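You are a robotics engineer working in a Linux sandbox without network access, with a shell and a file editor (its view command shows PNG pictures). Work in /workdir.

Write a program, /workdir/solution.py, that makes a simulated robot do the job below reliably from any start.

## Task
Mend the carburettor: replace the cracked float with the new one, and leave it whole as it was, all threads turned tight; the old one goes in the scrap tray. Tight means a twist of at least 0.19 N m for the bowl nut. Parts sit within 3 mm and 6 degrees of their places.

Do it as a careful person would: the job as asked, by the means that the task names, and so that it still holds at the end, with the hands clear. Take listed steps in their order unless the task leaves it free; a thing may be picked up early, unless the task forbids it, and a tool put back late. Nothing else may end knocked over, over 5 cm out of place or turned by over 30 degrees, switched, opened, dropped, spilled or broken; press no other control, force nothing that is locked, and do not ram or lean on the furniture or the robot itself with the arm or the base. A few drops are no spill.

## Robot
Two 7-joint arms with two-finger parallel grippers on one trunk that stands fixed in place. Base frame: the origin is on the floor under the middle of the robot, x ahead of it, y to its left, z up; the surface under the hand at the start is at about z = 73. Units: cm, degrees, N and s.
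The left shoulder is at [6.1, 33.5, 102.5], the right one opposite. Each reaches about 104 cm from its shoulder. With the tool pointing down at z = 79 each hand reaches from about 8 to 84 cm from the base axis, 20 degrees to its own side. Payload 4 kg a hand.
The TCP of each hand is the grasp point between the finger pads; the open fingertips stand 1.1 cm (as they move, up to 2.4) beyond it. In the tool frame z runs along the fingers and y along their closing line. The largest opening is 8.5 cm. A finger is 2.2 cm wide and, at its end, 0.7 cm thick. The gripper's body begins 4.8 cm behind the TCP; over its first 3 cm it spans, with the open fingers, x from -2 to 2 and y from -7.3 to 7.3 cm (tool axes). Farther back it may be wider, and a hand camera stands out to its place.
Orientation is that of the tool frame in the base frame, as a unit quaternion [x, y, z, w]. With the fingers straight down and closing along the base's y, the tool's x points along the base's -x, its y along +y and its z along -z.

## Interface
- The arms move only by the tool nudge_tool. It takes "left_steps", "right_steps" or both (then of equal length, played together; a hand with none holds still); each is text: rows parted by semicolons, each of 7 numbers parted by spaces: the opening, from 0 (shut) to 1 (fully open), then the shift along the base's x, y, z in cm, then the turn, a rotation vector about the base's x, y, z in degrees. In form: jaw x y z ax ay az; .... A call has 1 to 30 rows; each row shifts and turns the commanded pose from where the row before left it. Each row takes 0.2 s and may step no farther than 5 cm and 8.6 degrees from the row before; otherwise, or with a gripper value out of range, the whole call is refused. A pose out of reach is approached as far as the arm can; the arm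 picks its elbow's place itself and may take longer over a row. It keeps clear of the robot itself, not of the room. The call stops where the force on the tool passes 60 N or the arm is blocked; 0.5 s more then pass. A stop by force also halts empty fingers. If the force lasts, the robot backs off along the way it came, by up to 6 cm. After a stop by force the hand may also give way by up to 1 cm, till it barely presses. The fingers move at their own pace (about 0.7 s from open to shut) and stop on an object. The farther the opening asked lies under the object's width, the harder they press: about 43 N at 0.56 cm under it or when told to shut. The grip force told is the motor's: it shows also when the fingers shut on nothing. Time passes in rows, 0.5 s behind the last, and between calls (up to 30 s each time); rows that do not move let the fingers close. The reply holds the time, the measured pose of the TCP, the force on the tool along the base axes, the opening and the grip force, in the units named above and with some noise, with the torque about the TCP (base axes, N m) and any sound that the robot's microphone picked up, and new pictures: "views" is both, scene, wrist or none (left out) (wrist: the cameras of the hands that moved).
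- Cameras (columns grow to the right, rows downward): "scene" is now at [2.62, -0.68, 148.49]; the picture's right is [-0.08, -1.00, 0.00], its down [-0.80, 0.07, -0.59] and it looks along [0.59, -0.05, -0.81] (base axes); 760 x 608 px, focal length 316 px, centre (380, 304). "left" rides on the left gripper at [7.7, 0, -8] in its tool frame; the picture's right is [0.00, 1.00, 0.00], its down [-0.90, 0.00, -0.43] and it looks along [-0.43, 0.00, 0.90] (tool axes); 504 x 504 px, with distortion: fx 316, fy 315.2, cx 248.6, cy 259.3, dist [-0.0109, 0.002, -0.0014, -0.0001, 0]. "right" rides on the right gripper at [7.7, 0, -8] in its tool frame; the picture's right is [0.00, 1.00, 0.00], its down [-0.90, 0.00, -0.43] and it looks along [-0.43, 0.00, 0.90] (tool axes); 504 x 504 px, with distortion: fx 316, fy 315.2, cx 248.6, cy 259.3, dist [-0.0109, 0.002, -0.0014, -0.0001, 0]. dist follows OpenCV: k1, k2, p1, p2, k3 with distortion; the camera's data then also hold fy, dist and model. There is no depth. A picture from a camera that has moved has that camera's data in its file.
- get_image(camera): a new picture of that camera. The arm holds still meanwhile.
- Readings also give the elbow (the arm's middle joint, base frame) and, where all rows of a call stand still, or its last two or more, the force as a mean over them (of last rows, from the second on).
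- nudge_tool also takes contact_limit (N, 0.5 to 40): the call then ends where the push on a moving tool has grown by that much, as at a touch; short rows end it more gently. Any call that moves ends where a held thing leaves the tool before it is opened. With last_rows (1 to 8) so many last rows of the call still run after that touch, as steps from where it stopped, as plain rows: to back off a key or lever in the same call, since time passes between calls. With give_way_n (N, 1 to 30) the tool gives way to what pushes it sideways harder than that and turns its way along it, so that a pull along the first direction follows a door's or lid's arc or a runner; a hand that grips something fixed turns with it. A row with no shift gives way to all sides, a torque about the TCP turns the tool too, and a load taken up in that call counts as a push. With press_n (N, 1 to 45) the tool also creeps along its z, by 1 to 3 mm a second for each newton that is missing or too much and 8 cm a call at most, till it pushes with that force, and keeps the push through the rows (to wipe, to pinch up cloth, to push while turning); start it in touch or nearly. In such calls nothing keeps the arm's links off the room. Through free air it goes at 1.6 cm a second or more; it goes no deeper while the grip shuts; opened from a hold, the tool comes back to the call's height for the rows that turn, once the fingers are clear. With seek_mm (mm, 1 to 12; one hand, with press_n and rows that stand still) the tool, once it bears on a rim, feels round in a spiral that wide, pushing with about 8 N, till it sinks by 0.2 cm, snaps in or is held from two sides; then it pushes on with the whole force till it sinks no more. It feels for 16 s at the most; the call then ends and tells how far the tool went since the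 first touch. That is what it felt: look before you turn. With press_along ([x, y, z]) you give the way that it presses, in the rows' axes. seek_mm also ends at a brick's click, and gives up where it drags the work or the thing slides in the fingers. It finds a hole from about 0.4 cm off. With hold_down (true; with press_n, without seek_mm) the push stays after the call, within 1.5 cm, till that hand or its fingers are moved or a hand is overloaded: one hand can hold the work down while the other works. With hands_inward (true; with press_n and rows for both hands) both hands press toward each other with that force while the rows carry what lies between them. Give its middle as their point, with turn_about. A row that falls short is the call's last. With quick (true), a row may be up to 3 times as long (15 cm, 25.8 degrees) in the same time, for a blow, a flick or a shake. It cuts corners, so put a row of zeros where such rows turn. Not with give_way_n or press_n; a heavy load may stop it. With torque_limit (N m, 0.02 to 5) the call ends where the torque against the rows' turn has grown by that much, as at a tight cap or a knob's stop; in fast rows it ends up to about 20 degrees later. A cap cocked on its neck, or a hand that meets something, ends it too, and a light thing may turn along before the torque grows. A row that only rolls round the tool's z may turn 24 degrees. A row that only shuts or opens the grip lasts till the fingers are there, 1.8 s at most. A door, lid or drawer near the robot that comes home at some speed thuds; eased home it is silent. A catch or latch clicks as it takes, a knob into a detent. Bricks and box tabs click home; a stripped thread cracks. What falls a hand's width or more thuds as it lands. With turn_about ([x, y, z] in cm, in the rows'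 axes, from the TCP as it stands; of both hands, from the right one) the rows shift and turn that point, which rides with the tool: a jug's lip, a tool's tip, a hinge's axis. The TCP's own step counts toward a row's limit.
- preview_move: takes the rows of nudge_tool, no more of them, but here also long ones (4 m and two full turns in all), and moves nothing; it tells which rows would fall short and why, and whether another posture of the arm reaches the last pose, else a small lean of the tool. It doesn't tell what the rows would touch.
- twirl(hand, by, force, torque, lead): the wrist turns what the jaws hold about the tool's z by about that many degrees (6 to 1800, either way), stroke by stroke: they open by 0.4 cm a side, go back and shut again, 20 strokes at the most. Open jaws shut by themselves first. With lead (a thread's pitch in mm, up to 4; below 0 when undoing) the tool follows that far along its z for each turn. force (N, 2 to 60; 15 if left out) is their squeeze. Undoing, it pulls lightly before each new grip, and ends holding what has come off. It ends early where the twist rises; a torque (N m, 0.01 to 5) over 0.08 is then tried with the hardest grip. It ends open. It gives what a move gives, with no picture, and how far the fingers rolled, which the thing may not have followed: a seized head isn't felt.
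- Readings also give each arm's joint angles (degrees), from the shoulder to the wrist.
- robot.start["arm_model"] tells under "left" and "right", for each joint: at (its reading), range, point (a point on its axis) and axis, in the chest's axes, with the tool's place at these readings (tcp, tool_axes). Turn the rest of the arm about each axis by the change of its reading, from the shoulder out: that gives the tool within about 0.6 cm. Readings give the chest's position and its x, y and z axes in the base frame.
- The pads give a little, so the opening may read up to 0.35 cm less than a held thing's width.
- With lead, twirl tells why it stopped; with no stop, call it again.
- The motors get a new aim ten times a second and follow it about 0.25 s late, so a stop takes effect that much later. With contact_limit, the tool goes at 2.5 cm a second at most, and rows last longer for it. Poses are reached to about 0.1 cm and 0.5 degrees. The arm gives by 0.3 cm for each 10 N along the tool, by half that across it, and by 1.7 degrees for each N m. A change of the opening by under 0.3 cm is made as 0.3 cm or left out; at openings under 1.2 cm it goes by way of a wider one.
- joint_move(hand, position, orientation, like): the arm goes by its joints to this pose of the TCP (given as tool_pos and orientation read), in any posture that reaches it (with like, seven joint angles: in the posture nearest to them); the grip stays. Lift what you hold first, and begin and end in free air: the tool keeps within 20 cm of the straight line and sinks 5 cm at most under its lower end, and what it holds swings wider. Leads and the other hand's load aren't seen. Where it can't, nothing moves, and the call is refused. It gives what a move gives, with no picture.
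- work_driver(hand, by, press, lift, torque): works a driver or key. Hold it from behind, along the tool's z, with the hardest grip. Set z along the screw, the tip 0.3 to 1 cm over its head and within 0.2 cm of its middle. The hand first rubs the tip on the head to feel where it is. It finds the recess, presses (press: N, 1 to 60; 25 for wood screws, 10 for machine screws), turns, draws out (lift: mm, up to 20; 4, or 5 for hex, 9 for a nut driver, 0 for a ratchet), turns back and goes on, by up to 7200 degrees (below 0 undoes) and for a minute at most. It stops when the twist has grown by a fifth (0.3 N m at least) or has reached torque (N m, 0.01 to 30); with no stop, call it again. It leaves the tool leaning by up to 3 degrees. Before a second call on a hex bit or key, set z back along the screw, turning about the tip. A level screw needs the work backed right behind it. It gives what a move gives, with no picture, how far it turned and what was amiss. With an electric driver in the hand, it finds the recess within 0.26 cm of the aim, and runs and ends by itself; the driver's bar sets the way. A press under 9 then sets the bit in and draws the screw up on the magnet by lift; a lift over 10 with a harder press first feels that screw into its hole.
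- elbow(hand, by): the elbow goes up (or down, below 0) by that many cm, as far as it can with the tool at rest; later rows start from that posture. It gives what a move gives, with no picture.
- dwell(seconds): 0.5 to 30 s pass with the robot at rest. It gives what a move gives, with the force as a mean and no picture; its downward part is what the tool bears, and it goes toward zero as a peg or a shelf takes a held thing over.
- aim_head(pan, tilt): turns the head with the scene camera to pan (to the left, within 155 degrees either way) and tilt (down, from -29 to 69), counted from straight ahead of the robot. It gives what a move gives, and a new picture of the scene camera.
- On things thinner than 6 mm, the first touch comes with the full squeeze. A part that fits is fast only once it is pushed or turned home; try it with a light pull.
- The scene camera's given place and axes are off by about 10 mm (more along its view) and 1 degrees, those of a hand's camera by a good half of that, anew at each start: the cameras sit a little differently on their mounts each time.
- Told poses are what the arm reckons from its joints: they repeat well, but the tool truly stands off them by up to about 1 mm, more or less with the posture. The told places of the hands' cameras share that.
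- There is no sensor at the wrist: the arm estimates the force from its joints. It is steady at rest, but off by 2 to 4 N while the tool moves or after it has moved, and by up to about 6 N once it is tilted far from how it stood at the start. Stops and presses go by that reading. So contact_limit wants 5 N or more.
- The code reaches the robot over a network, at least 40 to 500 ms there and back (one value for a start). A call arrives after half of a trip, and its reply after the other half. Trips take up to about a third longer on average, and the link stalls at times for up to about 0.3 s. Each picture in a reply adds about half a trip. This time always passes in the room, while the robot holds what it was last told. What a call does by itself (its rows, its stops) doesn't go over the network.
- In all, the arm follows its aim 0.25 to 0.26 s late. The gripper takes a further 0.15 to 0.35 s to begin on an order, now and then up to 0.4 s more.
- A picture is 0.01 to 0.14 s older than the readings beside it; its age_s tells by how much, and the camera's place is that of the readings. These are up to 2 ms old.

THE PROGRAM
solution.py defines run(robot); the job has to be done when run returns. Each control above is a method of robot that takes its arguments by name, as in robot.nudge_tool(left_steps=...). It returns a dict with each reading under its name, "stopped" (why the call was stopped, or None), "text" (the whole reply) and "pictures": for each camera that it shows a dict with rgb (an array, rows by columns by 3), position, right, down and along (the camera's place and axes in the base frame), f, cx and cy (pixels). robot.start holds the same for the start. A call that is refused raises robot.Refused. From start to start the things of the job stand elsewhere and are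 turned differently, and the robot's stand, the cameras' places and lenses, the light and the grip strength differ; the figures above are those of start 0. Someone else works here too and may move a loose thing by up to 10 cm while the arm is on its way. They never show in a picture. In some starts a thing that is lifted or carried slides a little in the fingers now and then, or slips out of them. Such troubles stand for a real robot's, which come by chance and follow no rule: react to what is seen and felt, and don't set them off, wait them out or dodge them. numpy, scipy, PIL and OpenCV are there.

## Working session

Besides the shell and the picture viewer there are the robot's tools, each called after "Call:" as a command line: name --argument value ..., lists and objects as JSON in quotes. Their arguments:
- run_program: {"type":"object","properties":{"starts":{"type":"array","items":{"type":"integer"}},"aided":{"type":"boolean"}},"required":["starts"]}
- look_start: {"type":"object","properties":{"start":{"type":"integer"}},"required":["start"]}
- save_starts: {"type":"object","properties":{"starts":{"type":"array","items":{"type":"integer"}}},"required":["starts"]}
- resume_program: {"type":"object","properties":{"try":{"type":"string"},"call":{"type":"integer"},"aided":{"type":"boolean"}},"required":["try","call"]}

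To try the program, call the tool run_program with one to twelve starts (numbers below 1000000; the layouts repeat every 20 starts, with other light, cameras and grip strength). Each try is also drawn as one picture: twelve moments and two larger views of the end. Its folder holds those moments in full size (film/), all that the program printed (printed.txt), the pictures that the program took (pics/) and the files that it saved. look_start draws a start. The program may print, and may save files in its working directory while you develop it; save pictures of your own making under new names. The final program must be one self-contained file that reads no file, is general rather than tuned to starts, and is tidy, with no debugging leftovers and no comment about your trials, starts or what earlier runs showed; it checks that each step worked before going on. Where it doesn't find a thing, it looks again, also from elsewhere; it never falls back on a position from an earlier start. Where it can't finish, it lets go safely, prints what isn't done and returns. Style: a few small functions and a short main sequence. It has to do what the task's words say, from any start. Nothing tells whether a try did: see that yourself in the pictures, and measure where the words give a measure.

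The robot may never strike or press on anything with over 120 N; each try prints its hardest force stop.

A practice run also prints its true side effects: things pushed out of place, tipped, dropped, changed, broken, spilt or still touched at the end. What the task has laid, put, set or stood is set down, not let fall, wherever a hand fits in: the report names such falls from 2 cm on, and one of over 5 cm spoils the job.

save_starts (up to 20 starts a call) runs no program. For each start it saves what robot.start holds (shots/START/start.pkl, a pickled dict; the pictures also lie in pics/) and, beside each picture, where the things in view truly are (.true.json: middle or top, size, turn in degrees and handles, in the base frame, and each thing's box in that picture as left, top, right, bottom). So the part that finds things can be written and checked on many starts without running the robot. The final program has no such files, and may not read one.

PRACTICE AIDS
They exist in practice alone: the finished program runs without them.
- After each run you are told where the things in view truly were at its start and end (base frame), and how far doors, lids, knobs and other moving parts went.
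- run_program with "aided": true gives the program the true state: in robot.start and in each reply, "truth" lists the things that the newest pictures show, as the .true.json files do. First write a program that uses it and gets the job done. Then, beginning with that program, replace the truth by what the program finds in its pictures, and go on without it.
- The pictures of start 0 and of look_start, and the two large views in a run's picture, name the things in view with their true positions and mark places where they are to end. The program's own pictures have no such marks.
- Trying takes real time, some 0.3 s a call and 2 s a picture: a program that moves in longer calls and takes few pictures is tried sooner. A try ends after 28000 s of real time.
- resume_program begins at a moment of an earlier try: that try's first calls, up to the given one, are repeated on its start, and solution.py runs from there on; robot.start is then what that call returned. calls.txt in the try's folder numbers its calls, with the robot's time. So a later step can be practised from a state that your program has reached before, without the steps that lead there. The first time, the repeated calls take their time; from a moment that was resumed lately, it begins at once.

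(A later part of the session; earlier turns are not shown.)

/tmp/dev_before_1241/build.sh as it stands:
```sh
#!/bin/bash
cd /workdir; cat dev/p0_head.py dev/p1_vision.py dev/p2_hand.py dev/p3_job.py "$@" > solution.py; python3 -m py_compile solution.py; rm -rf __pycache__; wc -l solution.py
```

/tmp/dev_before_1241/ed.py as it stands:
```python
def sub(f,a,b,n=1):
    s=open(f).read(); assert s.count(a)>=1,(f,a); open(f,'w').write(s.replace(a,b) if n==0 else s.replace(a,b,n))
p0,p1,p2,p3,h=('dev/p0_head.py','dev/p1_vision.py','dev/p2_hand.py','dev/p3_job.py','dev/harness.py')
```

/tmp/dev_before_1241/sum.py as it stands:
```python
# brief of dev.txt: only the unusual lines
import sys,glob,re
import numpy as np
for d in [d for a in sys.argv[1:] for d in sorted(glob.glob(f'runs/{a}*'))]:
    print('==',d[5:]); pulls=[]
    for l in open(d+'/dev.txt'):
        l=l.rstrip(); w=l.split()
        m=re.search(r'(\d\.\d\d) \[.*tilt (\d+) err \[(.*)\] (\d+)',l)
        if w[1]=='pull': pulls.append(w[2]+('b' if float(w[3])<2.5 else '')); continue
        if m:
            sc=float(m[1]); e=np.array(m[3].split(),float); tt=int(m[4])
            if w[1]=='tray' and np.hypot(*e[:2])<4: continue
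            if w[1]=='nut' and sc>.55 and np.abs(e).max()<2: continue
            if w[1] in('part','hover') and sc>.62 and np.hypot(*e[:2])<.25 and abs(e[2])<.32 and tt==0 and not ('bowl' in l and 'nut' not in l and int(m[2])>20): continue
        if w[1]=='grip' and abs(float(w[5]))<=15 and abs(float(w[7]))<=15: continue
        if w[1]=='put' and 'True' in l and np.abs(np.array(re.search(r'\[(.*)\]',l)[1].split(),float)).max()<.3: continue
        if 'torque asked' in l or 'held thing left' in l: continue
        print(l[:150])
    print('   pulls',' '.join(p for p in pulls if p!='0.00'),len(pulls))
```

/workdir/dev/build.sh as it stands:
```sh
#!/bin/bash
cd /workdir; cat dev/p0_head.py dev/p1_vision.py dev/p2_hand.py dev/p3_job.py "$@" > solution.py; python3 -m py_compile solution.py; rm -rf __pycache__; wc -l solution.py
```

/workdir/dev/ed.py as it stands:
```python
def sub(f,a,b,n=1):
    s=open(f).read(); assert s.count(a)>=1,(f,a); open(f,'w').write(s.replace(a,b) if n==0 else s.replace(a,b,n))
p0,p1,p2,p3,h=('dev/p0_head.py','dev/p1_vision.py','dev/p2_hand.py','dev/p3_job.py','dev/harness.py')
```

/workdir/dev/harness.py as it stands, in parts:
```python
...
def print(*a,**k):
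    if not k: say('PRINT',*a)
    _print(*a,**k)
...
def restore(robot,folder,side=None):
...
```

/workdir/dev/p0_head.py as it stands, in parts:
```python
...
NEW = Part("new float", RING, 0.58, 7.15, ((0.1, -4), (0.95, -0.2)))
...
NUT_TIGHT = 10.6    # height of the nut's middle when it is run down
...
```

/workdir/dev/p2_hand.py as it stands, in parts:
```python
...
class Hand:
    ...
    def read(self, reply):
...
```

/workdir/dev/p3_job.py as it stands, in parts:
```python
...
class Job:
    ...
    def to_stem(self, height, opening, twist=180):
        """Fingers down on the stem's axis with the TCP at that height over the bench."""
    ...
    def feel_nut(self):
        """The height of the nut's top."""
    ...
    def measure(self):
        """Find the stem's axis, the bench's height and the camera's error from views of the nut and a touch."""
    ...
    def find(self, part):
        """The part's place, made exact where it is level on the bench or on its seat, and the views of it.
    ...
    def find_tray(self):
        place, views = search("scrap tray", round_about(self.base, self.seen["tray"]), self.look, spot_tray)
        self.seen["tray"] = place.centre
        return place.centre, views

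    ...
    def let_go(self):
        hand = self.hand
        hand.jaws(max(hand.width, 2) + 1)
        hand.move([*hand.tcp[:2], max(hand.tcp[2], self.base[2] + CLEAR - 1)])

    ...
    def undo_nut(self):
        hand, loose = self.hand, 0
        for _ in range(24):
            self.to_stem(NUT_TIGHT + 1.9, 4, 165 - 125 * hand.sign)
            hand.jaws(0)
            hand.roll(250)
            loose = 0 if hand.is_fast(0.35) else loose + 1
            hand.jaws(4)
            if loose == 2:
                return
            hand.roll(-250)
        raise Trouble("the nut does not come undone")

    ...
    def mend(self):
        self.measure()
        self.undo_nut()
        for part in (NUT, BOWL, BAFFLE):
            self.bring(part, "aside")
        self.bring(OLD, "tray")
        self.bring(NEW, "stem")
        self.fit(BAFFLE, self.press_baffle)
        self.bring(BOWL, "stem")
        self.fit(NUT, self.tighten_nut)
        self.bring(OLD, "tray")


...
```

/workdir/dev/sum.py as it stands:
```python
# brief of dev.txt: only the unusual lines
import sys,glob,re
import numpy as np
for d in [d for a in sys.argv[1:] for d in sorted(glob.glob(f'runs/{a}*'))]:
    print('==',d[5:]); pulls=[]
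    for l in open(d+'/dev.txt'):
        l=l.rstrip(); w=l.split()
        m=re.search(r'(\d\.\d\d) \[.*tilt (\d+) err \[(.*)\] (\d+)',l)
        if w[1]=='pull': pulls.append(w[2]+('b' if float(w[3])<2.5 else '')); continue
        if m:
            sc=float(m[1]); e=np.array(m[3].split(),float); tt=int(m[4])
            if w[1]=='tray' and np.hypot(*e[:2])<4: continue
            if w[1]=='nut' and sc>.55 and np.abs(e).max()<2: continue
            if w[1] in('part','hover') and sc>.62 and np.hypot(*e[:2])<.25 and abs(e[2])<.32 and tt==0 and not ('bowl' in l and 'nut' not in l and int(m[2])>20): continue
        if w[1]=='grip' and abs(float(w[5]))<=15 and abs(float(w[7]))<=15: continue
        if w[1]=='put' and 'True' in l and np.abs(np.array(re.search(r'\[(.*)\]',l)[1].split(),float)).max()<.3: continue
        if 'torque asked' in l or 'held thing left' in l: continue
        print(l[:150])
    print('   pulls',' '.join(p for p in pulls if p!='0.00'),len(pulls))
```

Call:
resume_program --try "034_start14" --call 31 --aided true

```text
start 14: the program ran to its end; ended at 256 s after 106 calls; force stops 0; side effects: none; picture: runs/044_start14/film.png
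truly, at the start (base frame, cm): new float middle [54.8, -6.3, 74.0], turned 131.0 degrees; float bowl middle [59.2, 5.0, 80.7], turned -90.0 degrees; bowl nut middle [59.2, 5.0, 83.6], turned -90.0 degrees; scrap tray top [71.2, 17.0, 73.4], turned -90.0 degrees; variator boss middle [56.7, -16.0, 74.9], turned -90.0 degrees; flange nut middle [57.9, 31.0, 74.8], turned -90.0 degrees; stem seal middle [57.9, 35.5, 74.8], turned -90.0 degrees; outer valve spring middle [63.6, 35.0, 75.9], turned -90.0 degrees; spring seat middle [57.9, 40.3, 75.2], turned -90.0 degrees; plate slide middle [62.2, -15.8, 73.8], turned -90.0 degrees; inner valve spring middle [63.6, 40.3, 75.9], turned -90.0 degrees; plate slide middle [66.7, -15.8, 73.8], turned -90.0 degrees; rocker carrier middle [69.5, 33.2, 75.1], turned -90.0 degrees; spring retainer middle [69.7, 40.7, 74.8], turned -90.0 degrees; plate slide middle [71.2, -15.8, 73.8], turned -90.0 degrees; lapped cylinder head middle [64.0, 51.6, 80.6], turned -90.0 degrees
truly, at the end (base frame, cm): new float middle [54.8, -6.3, 74.0], turned 131.0 degrees; float bowl middle [59.2, 5.0, 80.7], turned -90.0 degrees; bowl nut middle [59.2, 5.0, 83.6], turned -84.0 degrees; scrap tray top [71.2, 17.0, 73.4], turned -90.0 degrees; scrap tray middle [71.2, 17.0, 74.2], turned -90.0 degrees; variator boss middle [56.7, -16.0, 74.9], turned -90.0 degrees; flange nut middle [57.9, 31.0, 74.8], turned -90.0 degrees; leaflet middle [91.4, 6.3, 86.3], turned -90.0 degrees; rocker carrier middle [69.5, 33.2, 75.1], turned -90.0 degrees; outer valve spring middle [63.6, 35.0, 75.9], turned -90.0 degrees; stem seal middle [57.9, 35.5, 74.8], turned -90.0 degrees; spring seat middle [57.9, 40.3, 75.2], turned -90.0 degrees; inner valve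 spring middle [63.6, 40.3, 75.9], turned -90.0 degrees; spring retainer middle [69.7, 40.7, 74.8], turned -90.0 degrees; roller weight middle [56.7, -44.5, 74.7], turned -90.0 degrees; roller weight middle [56.7, -49.0, 74.7], turned -90.0 degrees
2.3 85.88 -0.3 from -90.0 slow -101.0 fast -102.0 undo -45.0
2.1 85.62 0.4 from -84.0 slow -100.0 fast -102.0 undo -2.0
1.9 85.53 0.9 from -84.0 slow -101.0 fast -101.0 undo -45.0
1.8 85.43 2.7 from -83.0 slow -101.0 fast -101.0 undo -10.0
1.7 85.36 2.0 from -86.0 slow -103.0 fast -127.0 undo -73.0
1.6 85.30 2.2 from -85.0 slow -140.0 fast -154.0 undo -107.0
   deep undo -46.0
1.9 85.37 0.4 from -84.0 slow -100.0 fast -102.0 undo -45.0
```

```bash
cd /workdir; grep -c sound runs/044_start14/dev.txt; python3 - <<'E'
exec(open('dev/ed.py').read())
sub(p3,'''        hand, loose = self.hand, 0
        for _ in range(24):
            self.to_stem(NUT_TIGHT + 1.9, 4, 165 - 125 * hand.sign)
''','''        """Turn the nut till it follows a light pull twice running; a stubborn one is gripped deeper, which turns harder."""
        hand, loose = self.hand, 0
        for stroke in range(48):
            deeper = 0.3 if stroke >= 12 and stroke % 3 == 0 else 0
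            self.to_stem(NUT_TIGHT + 1.9 - deeper, 4, 165 - 125 * hand.sign)
''')
sub(p3,'''        self.measure()
        self.undo_nut()
''','''        self.measure()
        self.find(NEW)
        self.find_tray()
        self.undo_nut()
''')
E
cat > dev/x.py <<'E'
def main(robot):
    hand,job=restore(robot,'034_start14'); hand.opening=4
    job.undo_nut(); job.let_go(); print(job.feel_nut())
E
dev/build.sh dev/harness.py dev/x.py
```

```text
0
847 solution.py
```

Call:
resume_program --try "042_start14" --call 63 --aided true

```text
start 14: the program ran to its end; ended at 500 s after 161 calls; force stops 0; side effects: none; picture: runs/045_start14/film.png
truly, at the start (base frame, cm): new float middle [54.8, -6.3, 74.0], turned 131.0 degrees; float bowl middle [59.2, 5.0, 80.7], turned -90.0 degrees; bowl nut middle [59.2, 5.0, 83.6], turned -90.0 degrees; scrap tray top [71.2, 17.0, 73.4], turned -90.0 degrees; variator boss middle [56.7, -16.0, 74.9], turned -90.0 degrees; flange nut middle [57.9, 31.0, 74.8], turned -90.0 degrees; stem seal middle [57.9, 35.5, 74.8], turned -90.0 degrees; outer valve spring middle [63.6, 35.0, 75.9], turned -90.0 degrees; spring seat middle [57.9, 40.3, 75.2], turned -90.0 degrees; plate slide middle [62.2, -15.8, 73.8], turned -90.0 degrees; inner valve spring middle [63.6, 40.3, 75.9], turned -90.0 degrees; plate slide middle [66.7, -15.8, 73.8], turned -90.0 degrees; rocker carrier middle [69.5, 33.2, 75.1], turned -90.0 degrees; spring retainer middle [69.7, 40.7, 74.8], turned -90.0 degrees; plate slide middle [71.2, -15.8, 73.8], turned -90.0 degrees; lapped cylinder head middle [64.0, 51.6, 80.6], turned -90.0 degrees
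truly, at the end (base frame, cm): new float middle [54.8, -6.3, 74.0], turned 131.0 degrees; float bowl middle [59.1, 5.1, 80.7], turned -172.0 degrees; bowl nut middle [59.2, 5.0, 84.2], turned -144.0 degrees; scrap tray top [71.2, 17.0, 73.4], turned -90.0 degrees; scrap tray middle [71.2, 17.0, 74.2], turned -90.0 degrees; variator boss middle [56.7, -16.0, 74.9], turned -90.0 degrees; flange nut middle [57.9, 31.0, 74.8], turned -90.0 degrees; leaflet middle [91.4, 6.3, 86.3], turned -90.0 degrees; outer valve spring middle [63.6, 35.0, 75.9], turned -90.0 degrees; rocker carrier middle [69.5, 33.2, 75.1], turned -90.0 degrees; inner valve spring middle [63.6, 40.3, 75.9], turned -90.0 degrees; spring seat middle [57.9, 40.3, 75.2], turned -90.0 degrees; spring retainer middle [69.7, 40.7, 74.8], turned -90.0 degrees; roller weight middle [56.7, -44.5, 74.7], turned -90.0 degrees; roller weight middle [56.7, -49.0, 74.7], turned -90.0 degrees; roller weight middle [56.7, -40.0, 74.7], turned -90.0 degrees
84.88
```

```bash
cd /workdir; grep pull runs/045_start14/dev.txt | awk '{printf "%s ",$3}'; echo; grep -F " 250.]" runs/045_start14/calls.log | sed -E 's/.* w ([0-9.]+) .*T \[[^,]*, [^,]*, ([^]]*)\].*/\2/' | tr '\n' ' '
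```

```text
0.01 0.00 0.00 0.00 0.00 0.00 0.00 0.00 0.00 0.00 0.01 0.01 0.00 0.00 0.00 0.00 0.00 0.00 0.00 0.00 0.24 0.25 
-0.39 -0.29 -0.54 -0.55 -0.32 -0.48 -0.3 -0.4 -0.56 -0.35 -0.41 -0.43 0.02 -0.05 -0.07 0.03 0.0 -0.15 -0.12 -0.04 -0.11 0.11 
```

```bash
cd /workdir; dev/build.sh dev/harness.py
```

```text
844 solution.py
```

Call:
run_program --starts '[120,141,162,183,204,225,246,267,288,309,330,351]' --aided true

```text
start 120: the program ran to its end; ended at 1172 s after 460 calls; force stops 0; side effects: none; picture: runs/046_start120/film.png
truly, at the start (base frame, cm): new float middle [70.4, -9.2, 74.0], turned 51.0 degrees; float bowl middle [59.2, -5.0, 80.7], turned -90.0 degrees; bowl nut middle [59.2, -5.0, 83.6], turned -90.0 degrees; scrap tray top [71.2, 7.0, 73.4], turned -90.0 degrees; flange nut middle [57.9, 21.0, 74.8], turned -90.0 degrees; stem seal middle [57.9, 25.5, 74.8], turned -90.0 degrees; variator boss middle [56.7, -26.0, 74.9], turned -90.0 degrees; outer valve spring middle [63.6, 25.0, 75.9], turned -90.0 degrees; spring seat middle [57.9, 30.3, 75.2], turned -90.0 degrees; inner valve spring middle [63.6, 30.3, 75.9], turned -90.0 degrees; plate slide middle [62.2, -25.8, 73.8], turned -90.0 degrees; rocker carrier middle [69.5, 23.2, 75.1], turned -90.0 degrees; scrap tray middle [71.2, 7.0, 74.2], turned -90.0 degrees; plate slide middle [66.7, -25.8, 73.8], turned -90.0 degrees; spring retainer middle [69.7, 30.7, 74.8], turned -90.0 degrees; plate slide middle [71.2, -25.8, 73.8], turned -90.0 degrees
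truly, at the end (base frame, cm): new float middle [59.3, -5.0, 80.1], turned 58.0 degrees; float bowl middle [59.2, -4.9, 80.7], turned -40.0 degrees; bowl nut middle [59.2, -5.0, 83.6], turned -117.0 degrees; cracked float middle [71.4, 6.9, 74.4], turned -88.0 degrees; scrap tray top [71.2, 7.0, 73.4], turned -90.0 degrees; roller weight middle [56.7, -50.0, 74.7], turned -90.0 degrees; roller weight middle [56.7, -54.5, 74.7], turned -90.0 degrees; spring seat middle [57.9, 52.7, 75.2], turned -90.0 degrees; roller weight middle [56.7, -59.0, 74.7], turned -90.0 degrees; spring seat middle [57.9, 30.3, 75.2], turned -90.0 degrees; lapped cylinder head middle [64.0, 41.6, 80.6], turned -90.0 degrees; roller weight middle [61.7, -50.0, 74.7], turned -90.0 degrees
The carburettor is mended.

start 141: the program ran to its end; ended at 1139 s after 443 calls; force stops 0; side effects: none; picture: runs/046_start141/film.png
truly, at the start (base frame, cm): new float middle [64.8, -5.3, 74.0], turned 72.0 degrees; float bowl middle [59.2, 5.0, 80.7], turned -90.0 degrees; bowl nut middle [59.2, 5.0, 83.6], turned -90.0 degrees; scrap tray top [71.2, 17.0, 73.4], turned -90.0 degrees; variator boss middle [56.7, -16.0, 74.9], turned -90.0 degrees; plate slide middle [62.2, -15.8, 73.8], turned -90.0 degrees; plate slide middle [66.7, -15.8, 73.8], turned -90.0 degrees; flange nut middle [57.9, 31.0, 74.8], turned -90.0 degrees; roller weight middle [56.7, -40.0, 74.7], turned -90.0 degrees; stem seal middle [57.9, 35.5, 74.8], turned -90.0 degrees; plate slide middle [71.2, -15.8, 73.8], turned -90.0 degrees; roller weight middle [61.7, -40.0, 74.7], turned -90.0 degrees; outer valve spring middle [63.6, 35.0, 75.9], turned -90.0 degrees; spring seat middle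 [57.9, 40.3, 75.2], turned -90.0 degrees; roller weight middle [56.7, -44.5, 74.7], turned -90.0 degrees; inner valve spring middle [63.6, 40.3, 75.9], turned -90.0 degrees
truly, at the end (base frame, cm): float bowl middle [59.1, 5.0, 80.7], turned -78.0 degrees; bowl nut middle [59.2, 5.0, 83.6], turned -113.0 degrees; cracked float middle [71.2, 16.9, 74.4], turned -67.0 degrees; scrap tray top [71.2, 17.0, 73.4], turned -90.0 degrees; roller weight middle [56.7, -44.5, 74.7], turned -90.0 degrees; roller weight middle [56.7, -49.0, 74.7], turned -90.0 degrees; roller weight middle [56.7, -40.0, 74.7], turned -90.0 degrees; spring seat middle [57.9, 40.3, 75.2], turned -90.0 degrees; roller holder middle [59.2, -44.5, 73.5], turned -90.0 degrees; flange nut middle [57.9, 31.0, 74.8], turned -90.0 degrees; roller weight middle [61.7, -44.5, 74.7], turned -90.0 degrees; roller weight middle [61.7, -49.0, 74.7], turned -90.0 degrees; roller weight middle [61.7, -40.0, 74.7], turned -90.0 degrees; lapped cylinder head middle [64.0, 51.6, 80.6], turned -90.0 degrees
The carburettor is mended.

start 162: the program ran to its end; ended at 1377 s after 489 calls; force stops 0; side effects: none; picture: runs/046_start162/film.png
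truly, at the start (base frame, cm): new float middle [69.5, -10.7, 74.0], turned -19.0 degrees; float bowl middle [59.2, -10.0, 80.7], turned -90.0 degrees; bowl nut middle [59.2, -10.0, 83.6], turned -90.0 degrees; scrap tray top [71.2, 2.0, 73.4], turned -90.0 degrees; flange nut middle [57.9, 16.0, 74.8], turned -90.0 degrees; stem seal middle [57.9, 20.5, 74.8], turned -90.0 degrees; outer valve spring middle [63.6, 20.0, 75.9], turned -90.0 degrees; spring seat middle [57.9, 25.3, 75.2], turned -90.0 degrees; inner valve spring middle [63.6, 25.3, 75.9], turned -90.0 degrees; variator boss middle [56.7, -31.0, 74.9], turned -90.0 degrees; rocker carrier middle [69.5, 18.2, 75.1], turned -90.0 degrees; plate slide middle [62.2, -30.8, 73.8], turned -90.0 degrees; spring retainer middle [69.7, 25.7, 74.8], turned -90.0 degrees; lapped cylinder head middle [64.0, 36.6, 80.6], turned -90.0 degrees; scrap tray middle [71.2, 2.0, 74.2], turned -90.0 degrees; plate slide middle [66.7, -30.8, 73.8], turned -90.0 degrees
truly, at the end (base frame, cm): new float middle [59.2, -9.9, 80.1], turned -25.0 degrees; float bowl middle [59.2, -9.9, 80.7], turned 46.0 degrees; bowl nut middle [59.2, -10.0, 83.6], turned -127.0 degrees; cracked float middle [71.4, 2.2, 74.4], turned -113.0 degrees; scrap tray top [71.2, 2.0, 73.4], turned -90.0 degrees; spring seat middle [57.9, 47.7, 75.2], turned -90.0 degrees; roller weight middle [56.7, -55.0, 74.7], turned -90.0 degrees; variator boss middle [56.7, -31.0, 74.9], turned -90.0 degrees; roller weight middle [56.7, -59.5, 74.7], turned -90.0 degrees
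float bowl: it slipped out of the fingers
The carburettor is mended.

start 183: the program ran to its end; ended at 1164 s after 471 calls; force stops 0; side effects: none; picture: runs/046_start183/film.png
truly, at the start (base frame, cm): new float middle [73.7, -7.5, 74.0], turned 100.0 degrees; float bowl middle [59.2, -5.0, 80.7], turned -90.0 degrees; bowl nut middle [59.2, -5.0, 83.6], turned -90.0 degrees; scrap tray top [71.2, 7.0, 73.4], turned -90.0 degrees; variator boss middle [56.7, -26.0, 74.9], turned -90.0 degrees; plate slide middle [62.2, -25.9, 73.8], turned -90.0 degrees; plate slide middle [66.7, -25.9, 73.8], turned -90.0 degrees; plate slide middle [71.2, -25.9, 73.8], turned -90.0 degrees; flange nut middle [57.9, 21.0, 74.8], turned -90.0 degrees; stem seal middle [57.9, 25.5, 74.8], turned -90.0 degrees; outer valve spring middle [63.6, 25.0, 75.9], turned -90.0 degrees; spring seat middle [57.9, 30.3, 75.2], turned -90.0 degrees; roller weight middle [56.7, -50.0, 74.7], turned -90.0 degrees; inner valve spring middle [63.6, 30.3, 75.9], turned -90.0 degrees; roller weight middle [61.7, -50.0, 74.7], turned -90.0 degrees; rocker carrier middle [69.5, 23.2, 75.1], turned -90.0 degrees
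truly, at the end (base frame, cm): new float middle [59.3, -5.0, 80.1], turned -8.0 degrees; float bowl middle [59.3, -5.0, 80.7], turned -90.0 degrees; bowl nut middle [59.2, -5.0, 83.6], turned -115.0 degrees; cracked float middle [71.3, 6.9, 74.4], turned -88.0 degrees; scrap tray top [71.2, 7.0, 73.4], turned -90.0 degrees; roller weight middle [56.7, -50.0, 74.7], turned -90.0 degrees; roller weight middle [56.7, -54.5, 74.7], turned -90.0 degrees; spring seat middle [57.9, 52.7, 75.2], turned -90.0 degrees; roller weight middle [56.7, -59.0, 74.7], turned -90.0 degrees; spring seat middle [57.9, 30.3, 75.2], turned -90.0 degrees; lapped cylinder head middle [64.1, 41.6, 80.6], turned -90.0 degrees; roller weight middle [61.7, -50.0, 74.7], turned -90.0 degrees
The carburettor is mended.

start 204: the program ran to its end; ended at 1271 s after 502 calls; force stops 0; side effects: none; picture: runs/046_start204/film.png
truly, at the start (base frame, cm): new float middle [68.9, -13.4, 74.0], turned -104.0 degrees; float bowl middle [54.2, -10.0, 80.7], turned -90.0 degrees; bowl nut middle [54.2, -10.0, 83.6], turned -90.0 degrees; scrap tray top [66.2, 2.0, 73.4], turned -90.0 degrees; variator boss middle [51.7, -31.0, 74.9], turned -90.0 degrees; plate slide middle [57.2, -30.8, 73.8], turned -90.0 degrees; flange nut middle [52.9, 16.0, 74.8], turned -90.0 degrees; stem seal middle [52.9, 20.5, 74.8], turned -90.0 degrees; plate slide middle [61.7, -30.8, 73.8], turned -90.0 degrees; outer valve spring middle [58.6, 20.0, 75.9], turned -90.0 degrees; spring seat middle [52.9, 25.3, 75.2], turned -90.0 degrees; plate slide middle [66.2, -30.8, 73.8], turned -90.0 degrees; inner valve spring middle [58.6, 25.3, 75.9], turned -90.0 degrees; rocker carrier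 middle [64.5, 18.2, 75.1], turned -90.0 degrees; scrap tray middle [66.2, 2.0, 74.2], turned -90.0 degrees; spring retainer middle [64.7, 25.7, 74.8], turned -90.0 degrees
truly, at the end (base frame, cm): new float middle [54.3, -10.0, 80.1], turned -127.0 degrees; float bowl middle [54.2, -10.0, 80.7], turned -91.0 degrees; bowl nut middle [54.2, -10.0, 83.6], turned 113.0 degrees; cracked float middle [66.2, 2.0, 74.4], turned 45.0 degrees; scrap tray top [66.2, 2.0, 73.4], turned -90.0 degrees; spring seat middle [52.9, 47.7, 75.2], turned -90.0 degrees; roller weight middle [51.7, -55.0, 74.7], turned -90.0 degrees; variator boss middle [51.7, -31.0, 74.9], turned -90.0 degrees; roller weight middle [51.7, -59.5, 74.7], turned -90.0 degrees; inner valve spring middle [58.6, 47.7, 75.9], turned -90.0 degrees; lapped cylinder head middle [59.0, 36.6, 80.6], turned -90.0 degrees; roller weight middle [56.7, -55.0, 74.7], turned -90.0 degrees; roller weight middle [51.7, -64.0, 74.7], turned -90.0 degrees; spring seat middle [52.9, 25.3, 75.2], turned -90.0 degrees; roller holder middle [54.2, -59.5, 73.5], turned -90.0 degrees; roller weight middle [56.7, -59.5, 74.7], turned -90.0 degrees
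bowl nut: it slipped out of the fingers
bowl nut: it is no longer there
bowl nut: it slipped out of the fingers
The carburettor is mended.

start 225: the program ran to its end; ended at 1143 s after 467 calls; force stops 0; side effects: none; picture: runs/046_start225/film.png
truly, at the start (base frame, cm): new float middle [43.6, 3.0, 74.0], turned -165.0 degrees; float bowl middle [59.2, 5.0, 80.7], turned -90.0 degrees; bowl nut middle [59.2, 5.0, 83.6], turned -90.0 degrees; scrap tray top [71.2, 17.0, 73.4], turned -90.0 degrees; flange nut middle [57.9, 31.0, 74.8], turned -90.0 degrees; stem seal middle [57.9, 35.5, 74.8], turned -90.0 degrees; outer valve spring middle [63.6, 35.0, 75.9], turned -90.0 degrees; spring seat middle [57.9, 40.3, 75.2], turned -90.0 degrees; inner valve spring middle [63.6, 40.3, 75.9], turned -90.0 degrees; rocker carrier middle [69.5, 33.2, 75.1], turned -90.0 degrees; scrap tray middle [71.2, 17.0, 74.2], turned -90.0 degrees; variator boss middle [56.7, -16.0, 74.9], turned -90.0 degrees; spring retainer middle [69.7, 40.7, 74.8], turned -90.0 degrees; lapped cylinder head middle [64.0, 51.6, 80.6], turned -90.0 degrees; plate slide middle [62.2, -15.8, 73.8], turned -90.0 degrees; parts board middle [63.9, 51.5, 74.2], turned -90.0 degrees
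truly, at the end (base frame, cm): float bowl middle [59.2, 5.0, 80.7], turned -139.0 degrees; bowl nut middle [59.2, 5.0, 83.6], turned -115.0 degrees; cracked float middle [71.3, 16.9, 74.4], turned -67.0 degrees; scrap tray top [71.2, 17.0, 73.4], turned -90.0 degrees; roller weight middle [56.7, -44.5, 74.7], turned -90.0 degrees; roller weight middle [56.7, -49.0, 74.7], turned -90.0 degrees; roller weight middle [56.7, -40.0, 74.7], turned -90.0 degrees; spring seat middle [57.9, 40.3, 75.2], turned -90.0 degrees; roller holder middle [59.2, -44.5, 73.5], turned -90.0 degrees; flange nut middle [57.9, 31.0, 74.8], turned -90.0 degrees; roller weight middle [61.7, -44.5, 74.7], turned -90.0 degrees; roller weight middle [61.7, -49.0, 74.7], turned -90.0 degrees; roller weight middle [61.7, -40.0, 74.7], turned -90.0 degrees
The carburettor is mended.

start 246: the program ran to its end; ended at 1175 s after 460 calls; force stops 0; side effects: none; picture: runs/046_start246/film.png
truly, at the start (base frame, cm): new float middle [45.7, -10.7, 74.0], turned -58.0 degrees; float bowl middle [59.2, -5.0, 80.7], turned -90.0 degrees; bowl nut middle [59.2, -5.0, 83.6], turned -90.0 degrees; scrap tray top [71.2, 7.0, 73.4], turned -90.0 degrees; variator boss middle [56.7, -26.0, 74.9], turned -90.0 degrees; flange nut middle [57.9, 21.0, 74.8], turned -90.0 degrees; plate slide middle [62.2, -25.8, 73.8], turned -90.0 degrees; stem seal middle [57.9, 25.5, 74.8], turned -90.0 degrees; plate slide middle [66.7, -25.8, 73.8], turned -90.0 degrees; outer valve spring middle [63.6, 25.0, 75.9], turned -90.0 degrees; spring seat middle [57.9, 30.3, 75.2], turned -90.0 degrees; plate slide middle [71.2, -25.8, 73.8], turned -90.0 degrees; inner valve spring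 middle [63.6, 30.3, 75.9], turned -90.0 degrees; roller weight middle [56.7, -50.0, 74.7], turned -90.0 degrees; rocker carrier middle [69.5, 23.2, 75.1], turned -90.0 degrees; scrap tray middle [71.2, 7.0, 74.2], turned -90.0 degrees
truly, at the end (base frame, cm): new float middle [59.3, -5.0, 80.1], turned -60.0 degrees; float bowl middle [59.2, -5.0, 80.7], turned -30.0 degrees; bowl nut middle [59.2, -5.0, 83.6], turned -116.0 degrees; cracked float middle [71.2, 7.0, 74.4], turned -86.0 degrees; scrap tray top [71.2, 7.0, 73.4], turned -90.0 degrees; roller weight middle [56.7, -50.0, 74.7], turned -90.0 degrees; spring seat middle [57.9, 52.7, 75.2], turned -90.0 degrees; roller weight middle [56.7, -54.5, 74.7], turned -90.0 degrees; roller weight middle [56.7, -59.0, 74.7], turned -90.0 degrees; spring seat middle [57.9, 30.3, 75.2], turned -90.0 degrees; lapped cylinder head middle [64.0, 41.6, 80.6], turned -90.0 degrees
The carburettor is mended.

start 267: the program ran to its end; ended at 1196 s after 479 calls; force stops 0; side effects: none; picture: runs/046_start267/film.png
truly, at the start (base frame, cm): new float middle [42.9, -4.8, 74.0], turned -89.0 degrees; float bowl middle [59.2, -5.0, 80.7], turned -90.0 degrees; bowl nut middle [59.2, -5.0, 83.6], turned -90.0 degrees; scrap tray top [64.5, -14.8, 73.4], turned -150.0 degrees; variator boss middle [56.7, -26.0, 74.9], turned -90.0 degrees; flange nut middle [57.9, 21.0, 74.8], turned -90.0 degrees; plate slide middle [62.2, -25.8, 73.8], turned -90.0 degrees; stem seal middle [57.9, 25.5, 74.8], turned -90.0 degrees; spring seat middle [57.9, 30.3, 75.2], turned -90.0 degrees; outer valve spring middle [63.6, 25.0, 75.9], turned -90.0 degrees; plate slide middle [66.7, -25.8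, 73.8], turned -90.0 degrees; roller weight middle [56.7, -50.0, 74.7], turned -90.0 degrees; inner valve spring middle [63.6, 30.3, 75.9], turned -90.0 degrees; scrap tray middle [64.5, -14.8, 74.2], turned -150.0 degrees; roller weight middle [61.7, -50.0, 74.7], turned -90.0 degrees; plate slide middle [71.2, -25.8, 73.8], turned -90.0 degrees
truly, at the end (base frame, cm): new float middle [59.2, -5.1, 80.1], turned -99.0 degrees; float bowl middle [59.3, -5.0, 80.7], turned -70.0 degrees; bowl nut middle [59.2, -5.0, 83.6], turned -112.0 degrees; cracked float middle [64.5, -14.9, 74.4], turned -91.0 degrees; scrap tray top [64.5, -14.8, 73.4], turned -150.0 degrees; roller weight middle [56.7, -50.0, 74.7], turned -90.0 degrees; roller weight middle [56.7, -54.5, 74.7], turned -90.0 degrees; spring seat middle [57.9, 52.7, 75.2], turned -90.0 degrees; roller weight middle [56.7, -59.0, 74.7], turned -90.0 degrees; spring seat middle [57.9, 30.3, 75.2], turned -90.0 degrees; lapped cylinder head middle [64.0, 41.6, 80.6], turned -90.0 degrees; roller weight middle [61.7, -50.0, 74.7], turned -90.0 degrees
The carburettor is mended.

start 288: the program ran to its end; ended at 1169 s after 448 calls; force stops 0; side effects: none; picture: runs/046_start288/film.png
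truly, at the start (base frame, cm): new float middle [54.3, -6.7, 74.0], turned 131.0 degrees; float bowl middle [54.2, 5.0, 80.7], turned -90.0 degrees; bowl nut middle [54.2, 5.0, 83.6], turned -90.0 degrees; scrap tray top [66.2, 17.0, 73.4], turned -90.0 degrees; flange nut middle [52.9, 31.0, 74.8], turned -90.0 degrees; outer valve spring middle [58.6, 35.0, 75.9], turned -90.0 degrees; stem seal middle [52.9, 35.5, 74.8], turned -90.0 degrees; rocker carrier middle [64.5, 33.2, 75.1], turned -90.0 degrees; scrap tray middle [66.2, 17.0, 74.2], turned -90.0 degrees; spring seat middle [52.9, 40.3, 75.2], turned -90.0 degrees; inner valve spring middle [58.6, 40.3, 75.9], turned -90.0 degrees; variator boss middle [51.7, -16.0, 74.9], turned -90.0 degrees; spring retainer middle [64.7, 40.7, 74.8], turned -90.0 degrees; plate slide middle [57.2, -15.8, 73.8], turned -90.0 degrees; plate slide middle [61.7, -15.8, 73.8], turned -90.0 degrees; lapped cylinder head middle [59.0, 51.6, 80.6], turned -90.0 degrees
truly, at the end (base frame, cm): float bowl middle [54.3, 5.1, 80.7], turned -60.0 degrees; bowl nut middle [54.2, 5.0, 83.6], turned -121.0 degrees; cracked float middle [66.3, 17.0, 74.4], turned -155.0 degrees; scrap tray top [66.2, 17.0, 73.4], turned -90.0 degrees; roller weight middle [51.7, -44.5, 74.7], turned -90.0 degrees; roller weight middle [51.7, -49.0, 74.7], turned -90.0 degrees; roller weight middle [51.7, -40.0, 74.7], turned -90.0 degrees; spring seat middle [52.9, 40.3, 75.2], turned -90.0 degrees; roller holder middle [54.2, -44.5, 73.5], turned -90.0 degrees; roller weight middle [56.7, -44.5, 74.7], turned -90.0 degrees; flange nut middle [52.9, 31.0, 74.8], turned -90.0 degrees; lapped cylinder head middle [59.0, 51.6, 80.6], turned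 -90.0 degrees; roller weight middle [56.7, -49.0, 74.7], turned -90.0 degrees; roller weight middle [56.7, -40.0, 74.7], turned -90.0 degrees; inner valve spring middle [58.6, 40.3, 75.9], turned -90.0 degrees; outer valve spring middle [58.6, 35.0, 75.9], turned -90.0 degrees
The carburettor is mended.

start 309: the program ran to its end; ended at 1150 s after 459 calls; force stops 0; side effects: none; picture: runs/046_start309/film.png
truly, at the start (base frame, cm): new float middle [69.2, -6.8, 74.0], turned 25.0 degrees; float bowl middle [59.2, -5.0, 80.7], turned -90.0 degrees; bowl nut middle [59.2, -5.0, 83.6], turned -90.0 degrees; scrap tray top [71.2, 7.0, 73.4], turned -90.0 degrees; variator boss middle [56.7, -26.0, 74.9], turned -90.0 degrees; flange nut middle [57.9, 21.0, 74.8], turned -90.0 degrees; stem seal middle [57.9, 25.5, 74.8], turned -90.0 degrees; plate slide middle [62.2, -25.8, 73.8], turned -90.0 degrees; outer valve spring middle [63.6, 25.0, 75.9], turned -90.0 degrees; spring seat middle [57.9, 30.3, 75.2], turned -90.0 degrees; inner valve spring middle [63.6, 30.3, 75.9], turned -90.0 degrees; plate slide middle [66.7, -25.8, 73.8], turned -90.0 degrees
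truly, at the end (base frame, cm): new float middle [59.2, -4.9, 80.1], turned 30.0 degrees; float bowl middle [59.2, -4.9, 80.7], turned -59.0 degrees; bowl nut middle [59.2, -5.0, 83.6], turned -118.0 degrees; cracked float middle [71.0, 6.7, 74.4], turned -88.0 degrees; scrap tray top [71.2, 7.0, 73.4], turned -90.0 degrees; roller weight middle [56.7, -50.0, 74.7], turned -90.0 degrees; roller weight middle [56.7, -54.5, 74.7], turned -90.0 degrees; spring seat middle [57.9, 52.7, 75.2], turned -90.0 degrees; roller weight middle [56.7, -59.0, 74.7], turned -90.0 degrees; spring seat middle [57.9, 30.3, 75.2], turned -90.0 degrees; lapped cylinder head middle [64.0, 41.6, 80.6], turned -90.0 degrees; roller weight middle [61.7, -50.0, 74.7], turned -90.0 degrees
The carburettor is mended.

start 330: the program ran to its end; ended at 1247 s after 476 calls; force stops 0; side effects: none; picture: runs/046_start330/film.png
truly, at the start (base frame, cm): new float middle [78.0, 2.6, 74.0], turned 159.0 degrees; float bowl middle [64.2, 5.0, 80.7], turned -90.0 degrees; bowl nut middle [64.2, 5.0, 83.6], turned -90.0 degrees; scrap tray top [76.2, 17.0, 73.4], turned -90.0 degrees; variator boss middle [61.7, -16.0, 74.9], turned -90.0 degrees; plate slide middle [67.2, -15.9, 73.8], turned -90.0 degrees; flange nut middle [62.9, 31.0, 74.8], turned -90.0 degrees; stem seal middle [62.9, 35.5, 74.8], turned -90.0 degrees; plate slide middle [71.7, -15.9, 73.8], turned -90.0 degrees; roller weight middle [61.7, -40.0, 74.7], turned -90.0 degrees; spring seat middle [62.9, 40.3, 75.2], turned -90.0 degrees; outer valve spring middle [68.6, 35.0, 75.9], turned -90.0 degrees; roller weight middle [66.7, -40.0, 74.7], turned -90.0 degrees; plate slide middle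 [76.2, -15.9, 73.8], turned -90.0 degrees; roller weight middle [61.7, -44.5, 74.7], turned -90.0 degrees; inner valve spring middle [68.6, 40.3, 75.9], turned -90.0 degrees
truly, at the end (base frame, cm): float bowl middle [64.2, 4.9, 80.7], turned -80.0 degrees; bowl nut middle [64.2, 5.0, 83.6], turned -115.0 degrees; cracked float middle [76.1, 17.0, 74.4], turned -108.0 degrees; scrap tray top [76.2, 17.0, 73.4], turned -90.0 degrees; roller weight middle [61.7, -44.5, 74.7], turned -90.0 degrees; roller weight middle [61.7, -49.0, 74.7], turned -90.0 degrees; roller weight middle [61.7, -40.0, 74.7], turned -90.0 degrees
The carburettor is mended.

start 351: the program ran to its end; ended at 1227 s after 457 calls; force stops 0; side effects: none; picture: runs/046_start351/film.png
truly, at the start (base frame, cm): new float middle [60.9, 17.8, 74.0], turned 13.0 degrees; float bowl middle [64.2, 5.0, 80.7], turned -90.0 degrees; bowl nut middle [64.2, 5.0, 83.6], turned -90.0 degrees; scrap tray top [76.2, 17.0, 73.4], turned -90.0 degrees; variator boss middle [61.7, -16.0, 74.9], turned -90.0 degrees; flange nut middle [62.9, 31.0, 74.8], turned -90.0 degrees; stem seal middle [62.9, 35.5, 74.8], turned -90.0 degrees; spring seat middle [62.9, 40.3, 75.2], turned -90.0 degrees; plate slide middle [67.2, -15.8, 73.8], turned -90.0 degrees; outer valve spring middle [68.6, 35.0, 75.9], turned -90.0 degrees; inner valve spring middle [68.6, 40.3, 75.9], turned -90.0 degrees; plate slide middle [71.7, -15.8, 73.8], turned -90.0 degrees; rocker carrier middle [74.5, 33.2, 75.1], turned -90.0 degrees; plate slide middle [76.2, -15.8, 73.8], turned -90.0 degrees; spring retainer middle [74.7, 40.7, 74.8], turned -90.0 degrees; scrap tray middle [76.2, 17.0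, 74.2], turned -90.0 degrees
truly, at the end (base frame, cm): float bowl middle [64.3, 5.0, 80.7], turned -89.0 degrees; bowl nut middle [64.2, 5.0, 83.6], turned 122.0 degrees; cracked float middle [76.2, 17.1, 74.4], turned -108.0 degrees; scrap tray top [76.2, 17.0, 73.4], turned -90.0 degrees; roller weight middle [61.7, -44.5, 74.7], turned -90.0 degrees; roller weight middle [61.7, -49.0, 74.7], turned -90.0 degrees; roller weight middle [61.7, -40.0, 74.7], turned -90.0 degrees
The carburettor is mended.
```

```bash
cd /workdir; python3 dev/sum.py 046 | grep -v "nut top\|measure\|mended\.$\|it sank\|put cracked float True" | cut -c1-112
```

```text
== 046_start120
   pulls 0.22 0.26 0.00b 0.01 13
== 046_start141
   pulls 0.01 0.01 0.23 0.22 0.00b 0.01 13
== 046_start162
 124 part 23 new float 0.92 [ 69.45 -10.45  74.06] tilt 174 err [-0.05  0.25  0.06] 0
 139 part 27 new float 0.96 [ 69.43 -10.42  74.07] tilt 2 err [-0.07  0.28  0.07] 0
 495 PRINT float bowl: it slipped out of the fingers
 516 part 65 float bowl 0.78 [59.03 -9.7  81.91] tilt 14 err [-0.07  0.2  -0.09] 15
 539 hover 70 float bowl 0.80 [59.01 -9.73 81.91] tilt 14 err [-0.09  0.17 -0.09] 15
 664 part 87 jet baffle 0.89 [ 47.76 -17.3   73.61] tilt 10 err [-0.04  0.3   0.11] 0
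 680 part 91 cracked float 0.77 [59.17 -9.87 80.09] tilt 2 err [-0.13  0.23 -0.01] 0
 834 part 115 new float 0.90 [59.14 -9.62 80.09] tilt 3 err [-0.06  0.28 -0.01] 0
 850 part 119 jet baffle 0.88 [ 47.78 -17.29  73.56] tilt 171 err [-0.02  0.31  0.06] 0
   pulls 0.22 0.29 0.00b 13
== 046_start183
   9 nut 2 bowl nut 0.52 [59.44 -5.16 83.67] tilt 0 err [ 0.24 -0.16  0.07] 0
  15 nut 5 bowl nut 0.53 [59.42 -5.18 83.6 ] tilt 0 err [ 0.22 -0.18  0.  ] 0
  27 nut 11 bowl nut 0.53 [59.46 -5.18 83.69] tilt 0 err [ 0.26 -0.18  0.09] 0
   pulls 0.01 0.21 0.23 0.00b 13
== 046_start204
 364 PRINT bowl nut: it slipped out of the fingers
 865 hover 132 bowl nut 0.00 [ 40.54 -10.15  73.69] tilt 0 err [-3.86 -6.75 -0.01] 0
 865 PRINT bowl nut: it is no longer there
 923 PRINT bowl nut: it slipped out of the fingers
   pulls 0.10 0.21 0.00b 13
== 046_start225
  73 part 14 new float 0.29 [58.77  4.83 82.42] tilt 85 err [15.17  1.83  8.42] 0
  84 part 18 new float 0.06 [87.37 -3.51 74.7 ] tilt 43 err [43.77 -6.51  0.7 ] 0
  98 part 22 new float 0.33 [56.64 30.21 73.64] tilt 53 err [13.04 27.21 -0.36] 0
 109 part 26 new float 0.40 [56.64 30.5  73.86] tilt 100 err [13.04 27.5  -0.14] 0
 123 part 30 new float 0.45 [44.33  1.91 75.24] tilt 74 err [ 0.73 -1.09  1.24] 0
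 339 hover 51 bowl nut 0.92 [58.95  5.01 84.15] tilt 0 err [-0.25  0.01 -0.05] 0
 571 part 95 cracked float 0.72 [71.03 16.95 74.47] tilt 12 err [-0.27  0.05  0.07] 0
1125 part 143 cracked float 0.71 [71.03 16.97 74.35] tilt 11 err [-0.27  0.07 -0.05] 0
   pulls 0.01 0.01 0.24 0.23 0.00b 13
== 046_start246
 600 part 89 cracked float 0.68 [71.44  6.92 74.56] tilt 9 err [ 0.24 -0.08  0.16] 0
   pulls 0.18 0.25 0.00b 13
== 046_start267
 104 part 23 new float 0.27 [59.3  -4.92 82.49] tilt 84 err [16.4  -0.12  8.49] 0
 116 part 27 new float 0.23 [ 81.59 -17.42  76.47] tilt 73 err [ 38.69 -12.62   2.47] 0
 130 part 31 new float 0.22 [45.75 -6.49 76.68] tilt 117 err [ 2.85 -1.69  2.68] 0
 144 part 35 new float 0.28 [56.58 19.86 74.65] tilt 100 err [13.68 24.66  0.65] 0
 157 part 39 new float 0.37 [56.77 20.07 74.32] tilt 97 err [13.87 24.87  0.32] 0
1177 part 152 cracked float 0.68 [ 64.63 -15.14  74.49] tilt 17 err [ 0.13 -0.24  0.09] 0
   pulls 0.14 0.23 0.01b 0.01 13
== 046_start288
  86 part 17 new float 0.95 [54.48 -6.46 73.97] tilt 1 err [ 0.18  0.24 -0.03] 0
  98 part 21 new float 0.95 [54.5  -6.43 74.07] tilt 2 err [0.2  0.27 0.07] 0
 369 part 46 float bowl 0.73 [54.37  5.19 80.73] tilt 2 err [0.17 0.19 0.03] 0
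 390 hover 51 float bowl 0.68 [54.35  5.2  80.66] tilt 0 err [ 0.15  0.2  -0.04] 0
 426 part 55 float bowl 0.80 [41.95 -0.3  75.18] tilt 1 err [ 0.25  0.2  -0.02] 0
 440 part 59 jet baffle 0.72 [54.38  5.24 81.89] tilt 2 err [ 0.18  0.24 -0.01] 0
 461 hover 64 jet baffle 0.73 [54.33  5.26 81.86] tilt 0 err [ 0.13  0.26 -0.04] 0
 496 part 68 jet baffle 0.87 [44.65 13.93 73.54] tilt 5 err [0.15 0.23 0.04] 0
 511 part 72 cracked float 0.78 [54.38  5.24 80.19] tilt 2 err [0.18 0.24 0.09] 0
 534 hover 78 cracked float 0.76 [54.31  5.24 80.11] tilt 0 err [0.11 0.24 0.01] 0
 569 part 82 cracked float 0.69 [66.55 17.41 74.42] tilt 15 err [0.25 0.41 0.02] 0
 596 part 90 new float 0.95 [54.49 -6.45 74.14] tilt 1 err [0.19 0.25 0.14] 0
 607 hover 92 new float 0.95 [54.45 -6.42 74.01] tilt 0 err [0.15 0.28 0.01] 0
 652 part 96 new float 0.90 [54.29  5.25 80.34] tilt 176 err [0.19 0.25 0.24] 0
 665 part 100 jet baffle 0.88 [44.67 13.94 73.56] tilt 172 err [0.17 0.24 0.06] 0
 713 part 106 jet baffle 0.73 [54.4   5.29 82.08] tilt 6 err [0.2  0.29 0.08] 0
 759 part 110 float bowl 0.80 [41.93 -0.32 75.2 ] tilt 1 err [0.23 0.18 0.  ] 0
 825 part 120 bowl nut 0.91 [41.64  7.22 73.71] tilt 2 err [0.14 0.22 0.01] 0
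 870 part 126 bowl nut 0.90 [54.36  5.2  84.22] tilt 1 err [0.16 0.2  0.02] 0
1149 part 130 cracked float 0.70 [66.55 17.41 74.44] tilt 15 err [0.25 0.41 0.04] 0
   pulls 0.17 0.23 0.00b 13
== 046_start309
   9 nut 2 bowl nut 0.55 [60.12 -4.68 82.89] tilt 0 err [ 0.92  0.32 -0.71] 0
 101 part 20 new float 0.62 [69.2  -6.71 74.3 ] tilt 3 err [-0.    0.09  0.3 ] 0
   pulls 0.01 0.25 0.37 -0.01b 13
== 046_start330
 613 grip twist 180 lean -30 up -30 [-0.5  -0.    1.55]
   pulls -0.01 0.31 0.34 0.00b 0.01 13
== 046_start351
 346 hover 38 bowl nut 0.91 [64.    5.18 84.26] tilt 0 err [-0.2   0.18  0.06] 0
 424 hover 51 float bowl 0.69 [64.05  5.21 80.76] tilt 0 err [-0.15  0.21  0.06] 0
 500 hover 64 jet baffle 0.72 [64.01  5.24 81.96] tilt 0 err [-0.19  0.24  0.06] 0
 708 part 100 jet baffle 0.86 [54.11 13.47 73.72] tilt 174 err [-0.19  0.17  0.22] 0
 759 part 106 jet baffle 0.74 [64.08  5.23 82.13] tilt 7 err [-0.12  0.23  0.13] 0
 863 part 116 float bowl 0.70 [64.12  5.21 80.75] tilt 1 err [-0.18  0.21  0.05] 0
   pulls 0.01 0.01 0.07 0.21 0.12 0.00b 14
```

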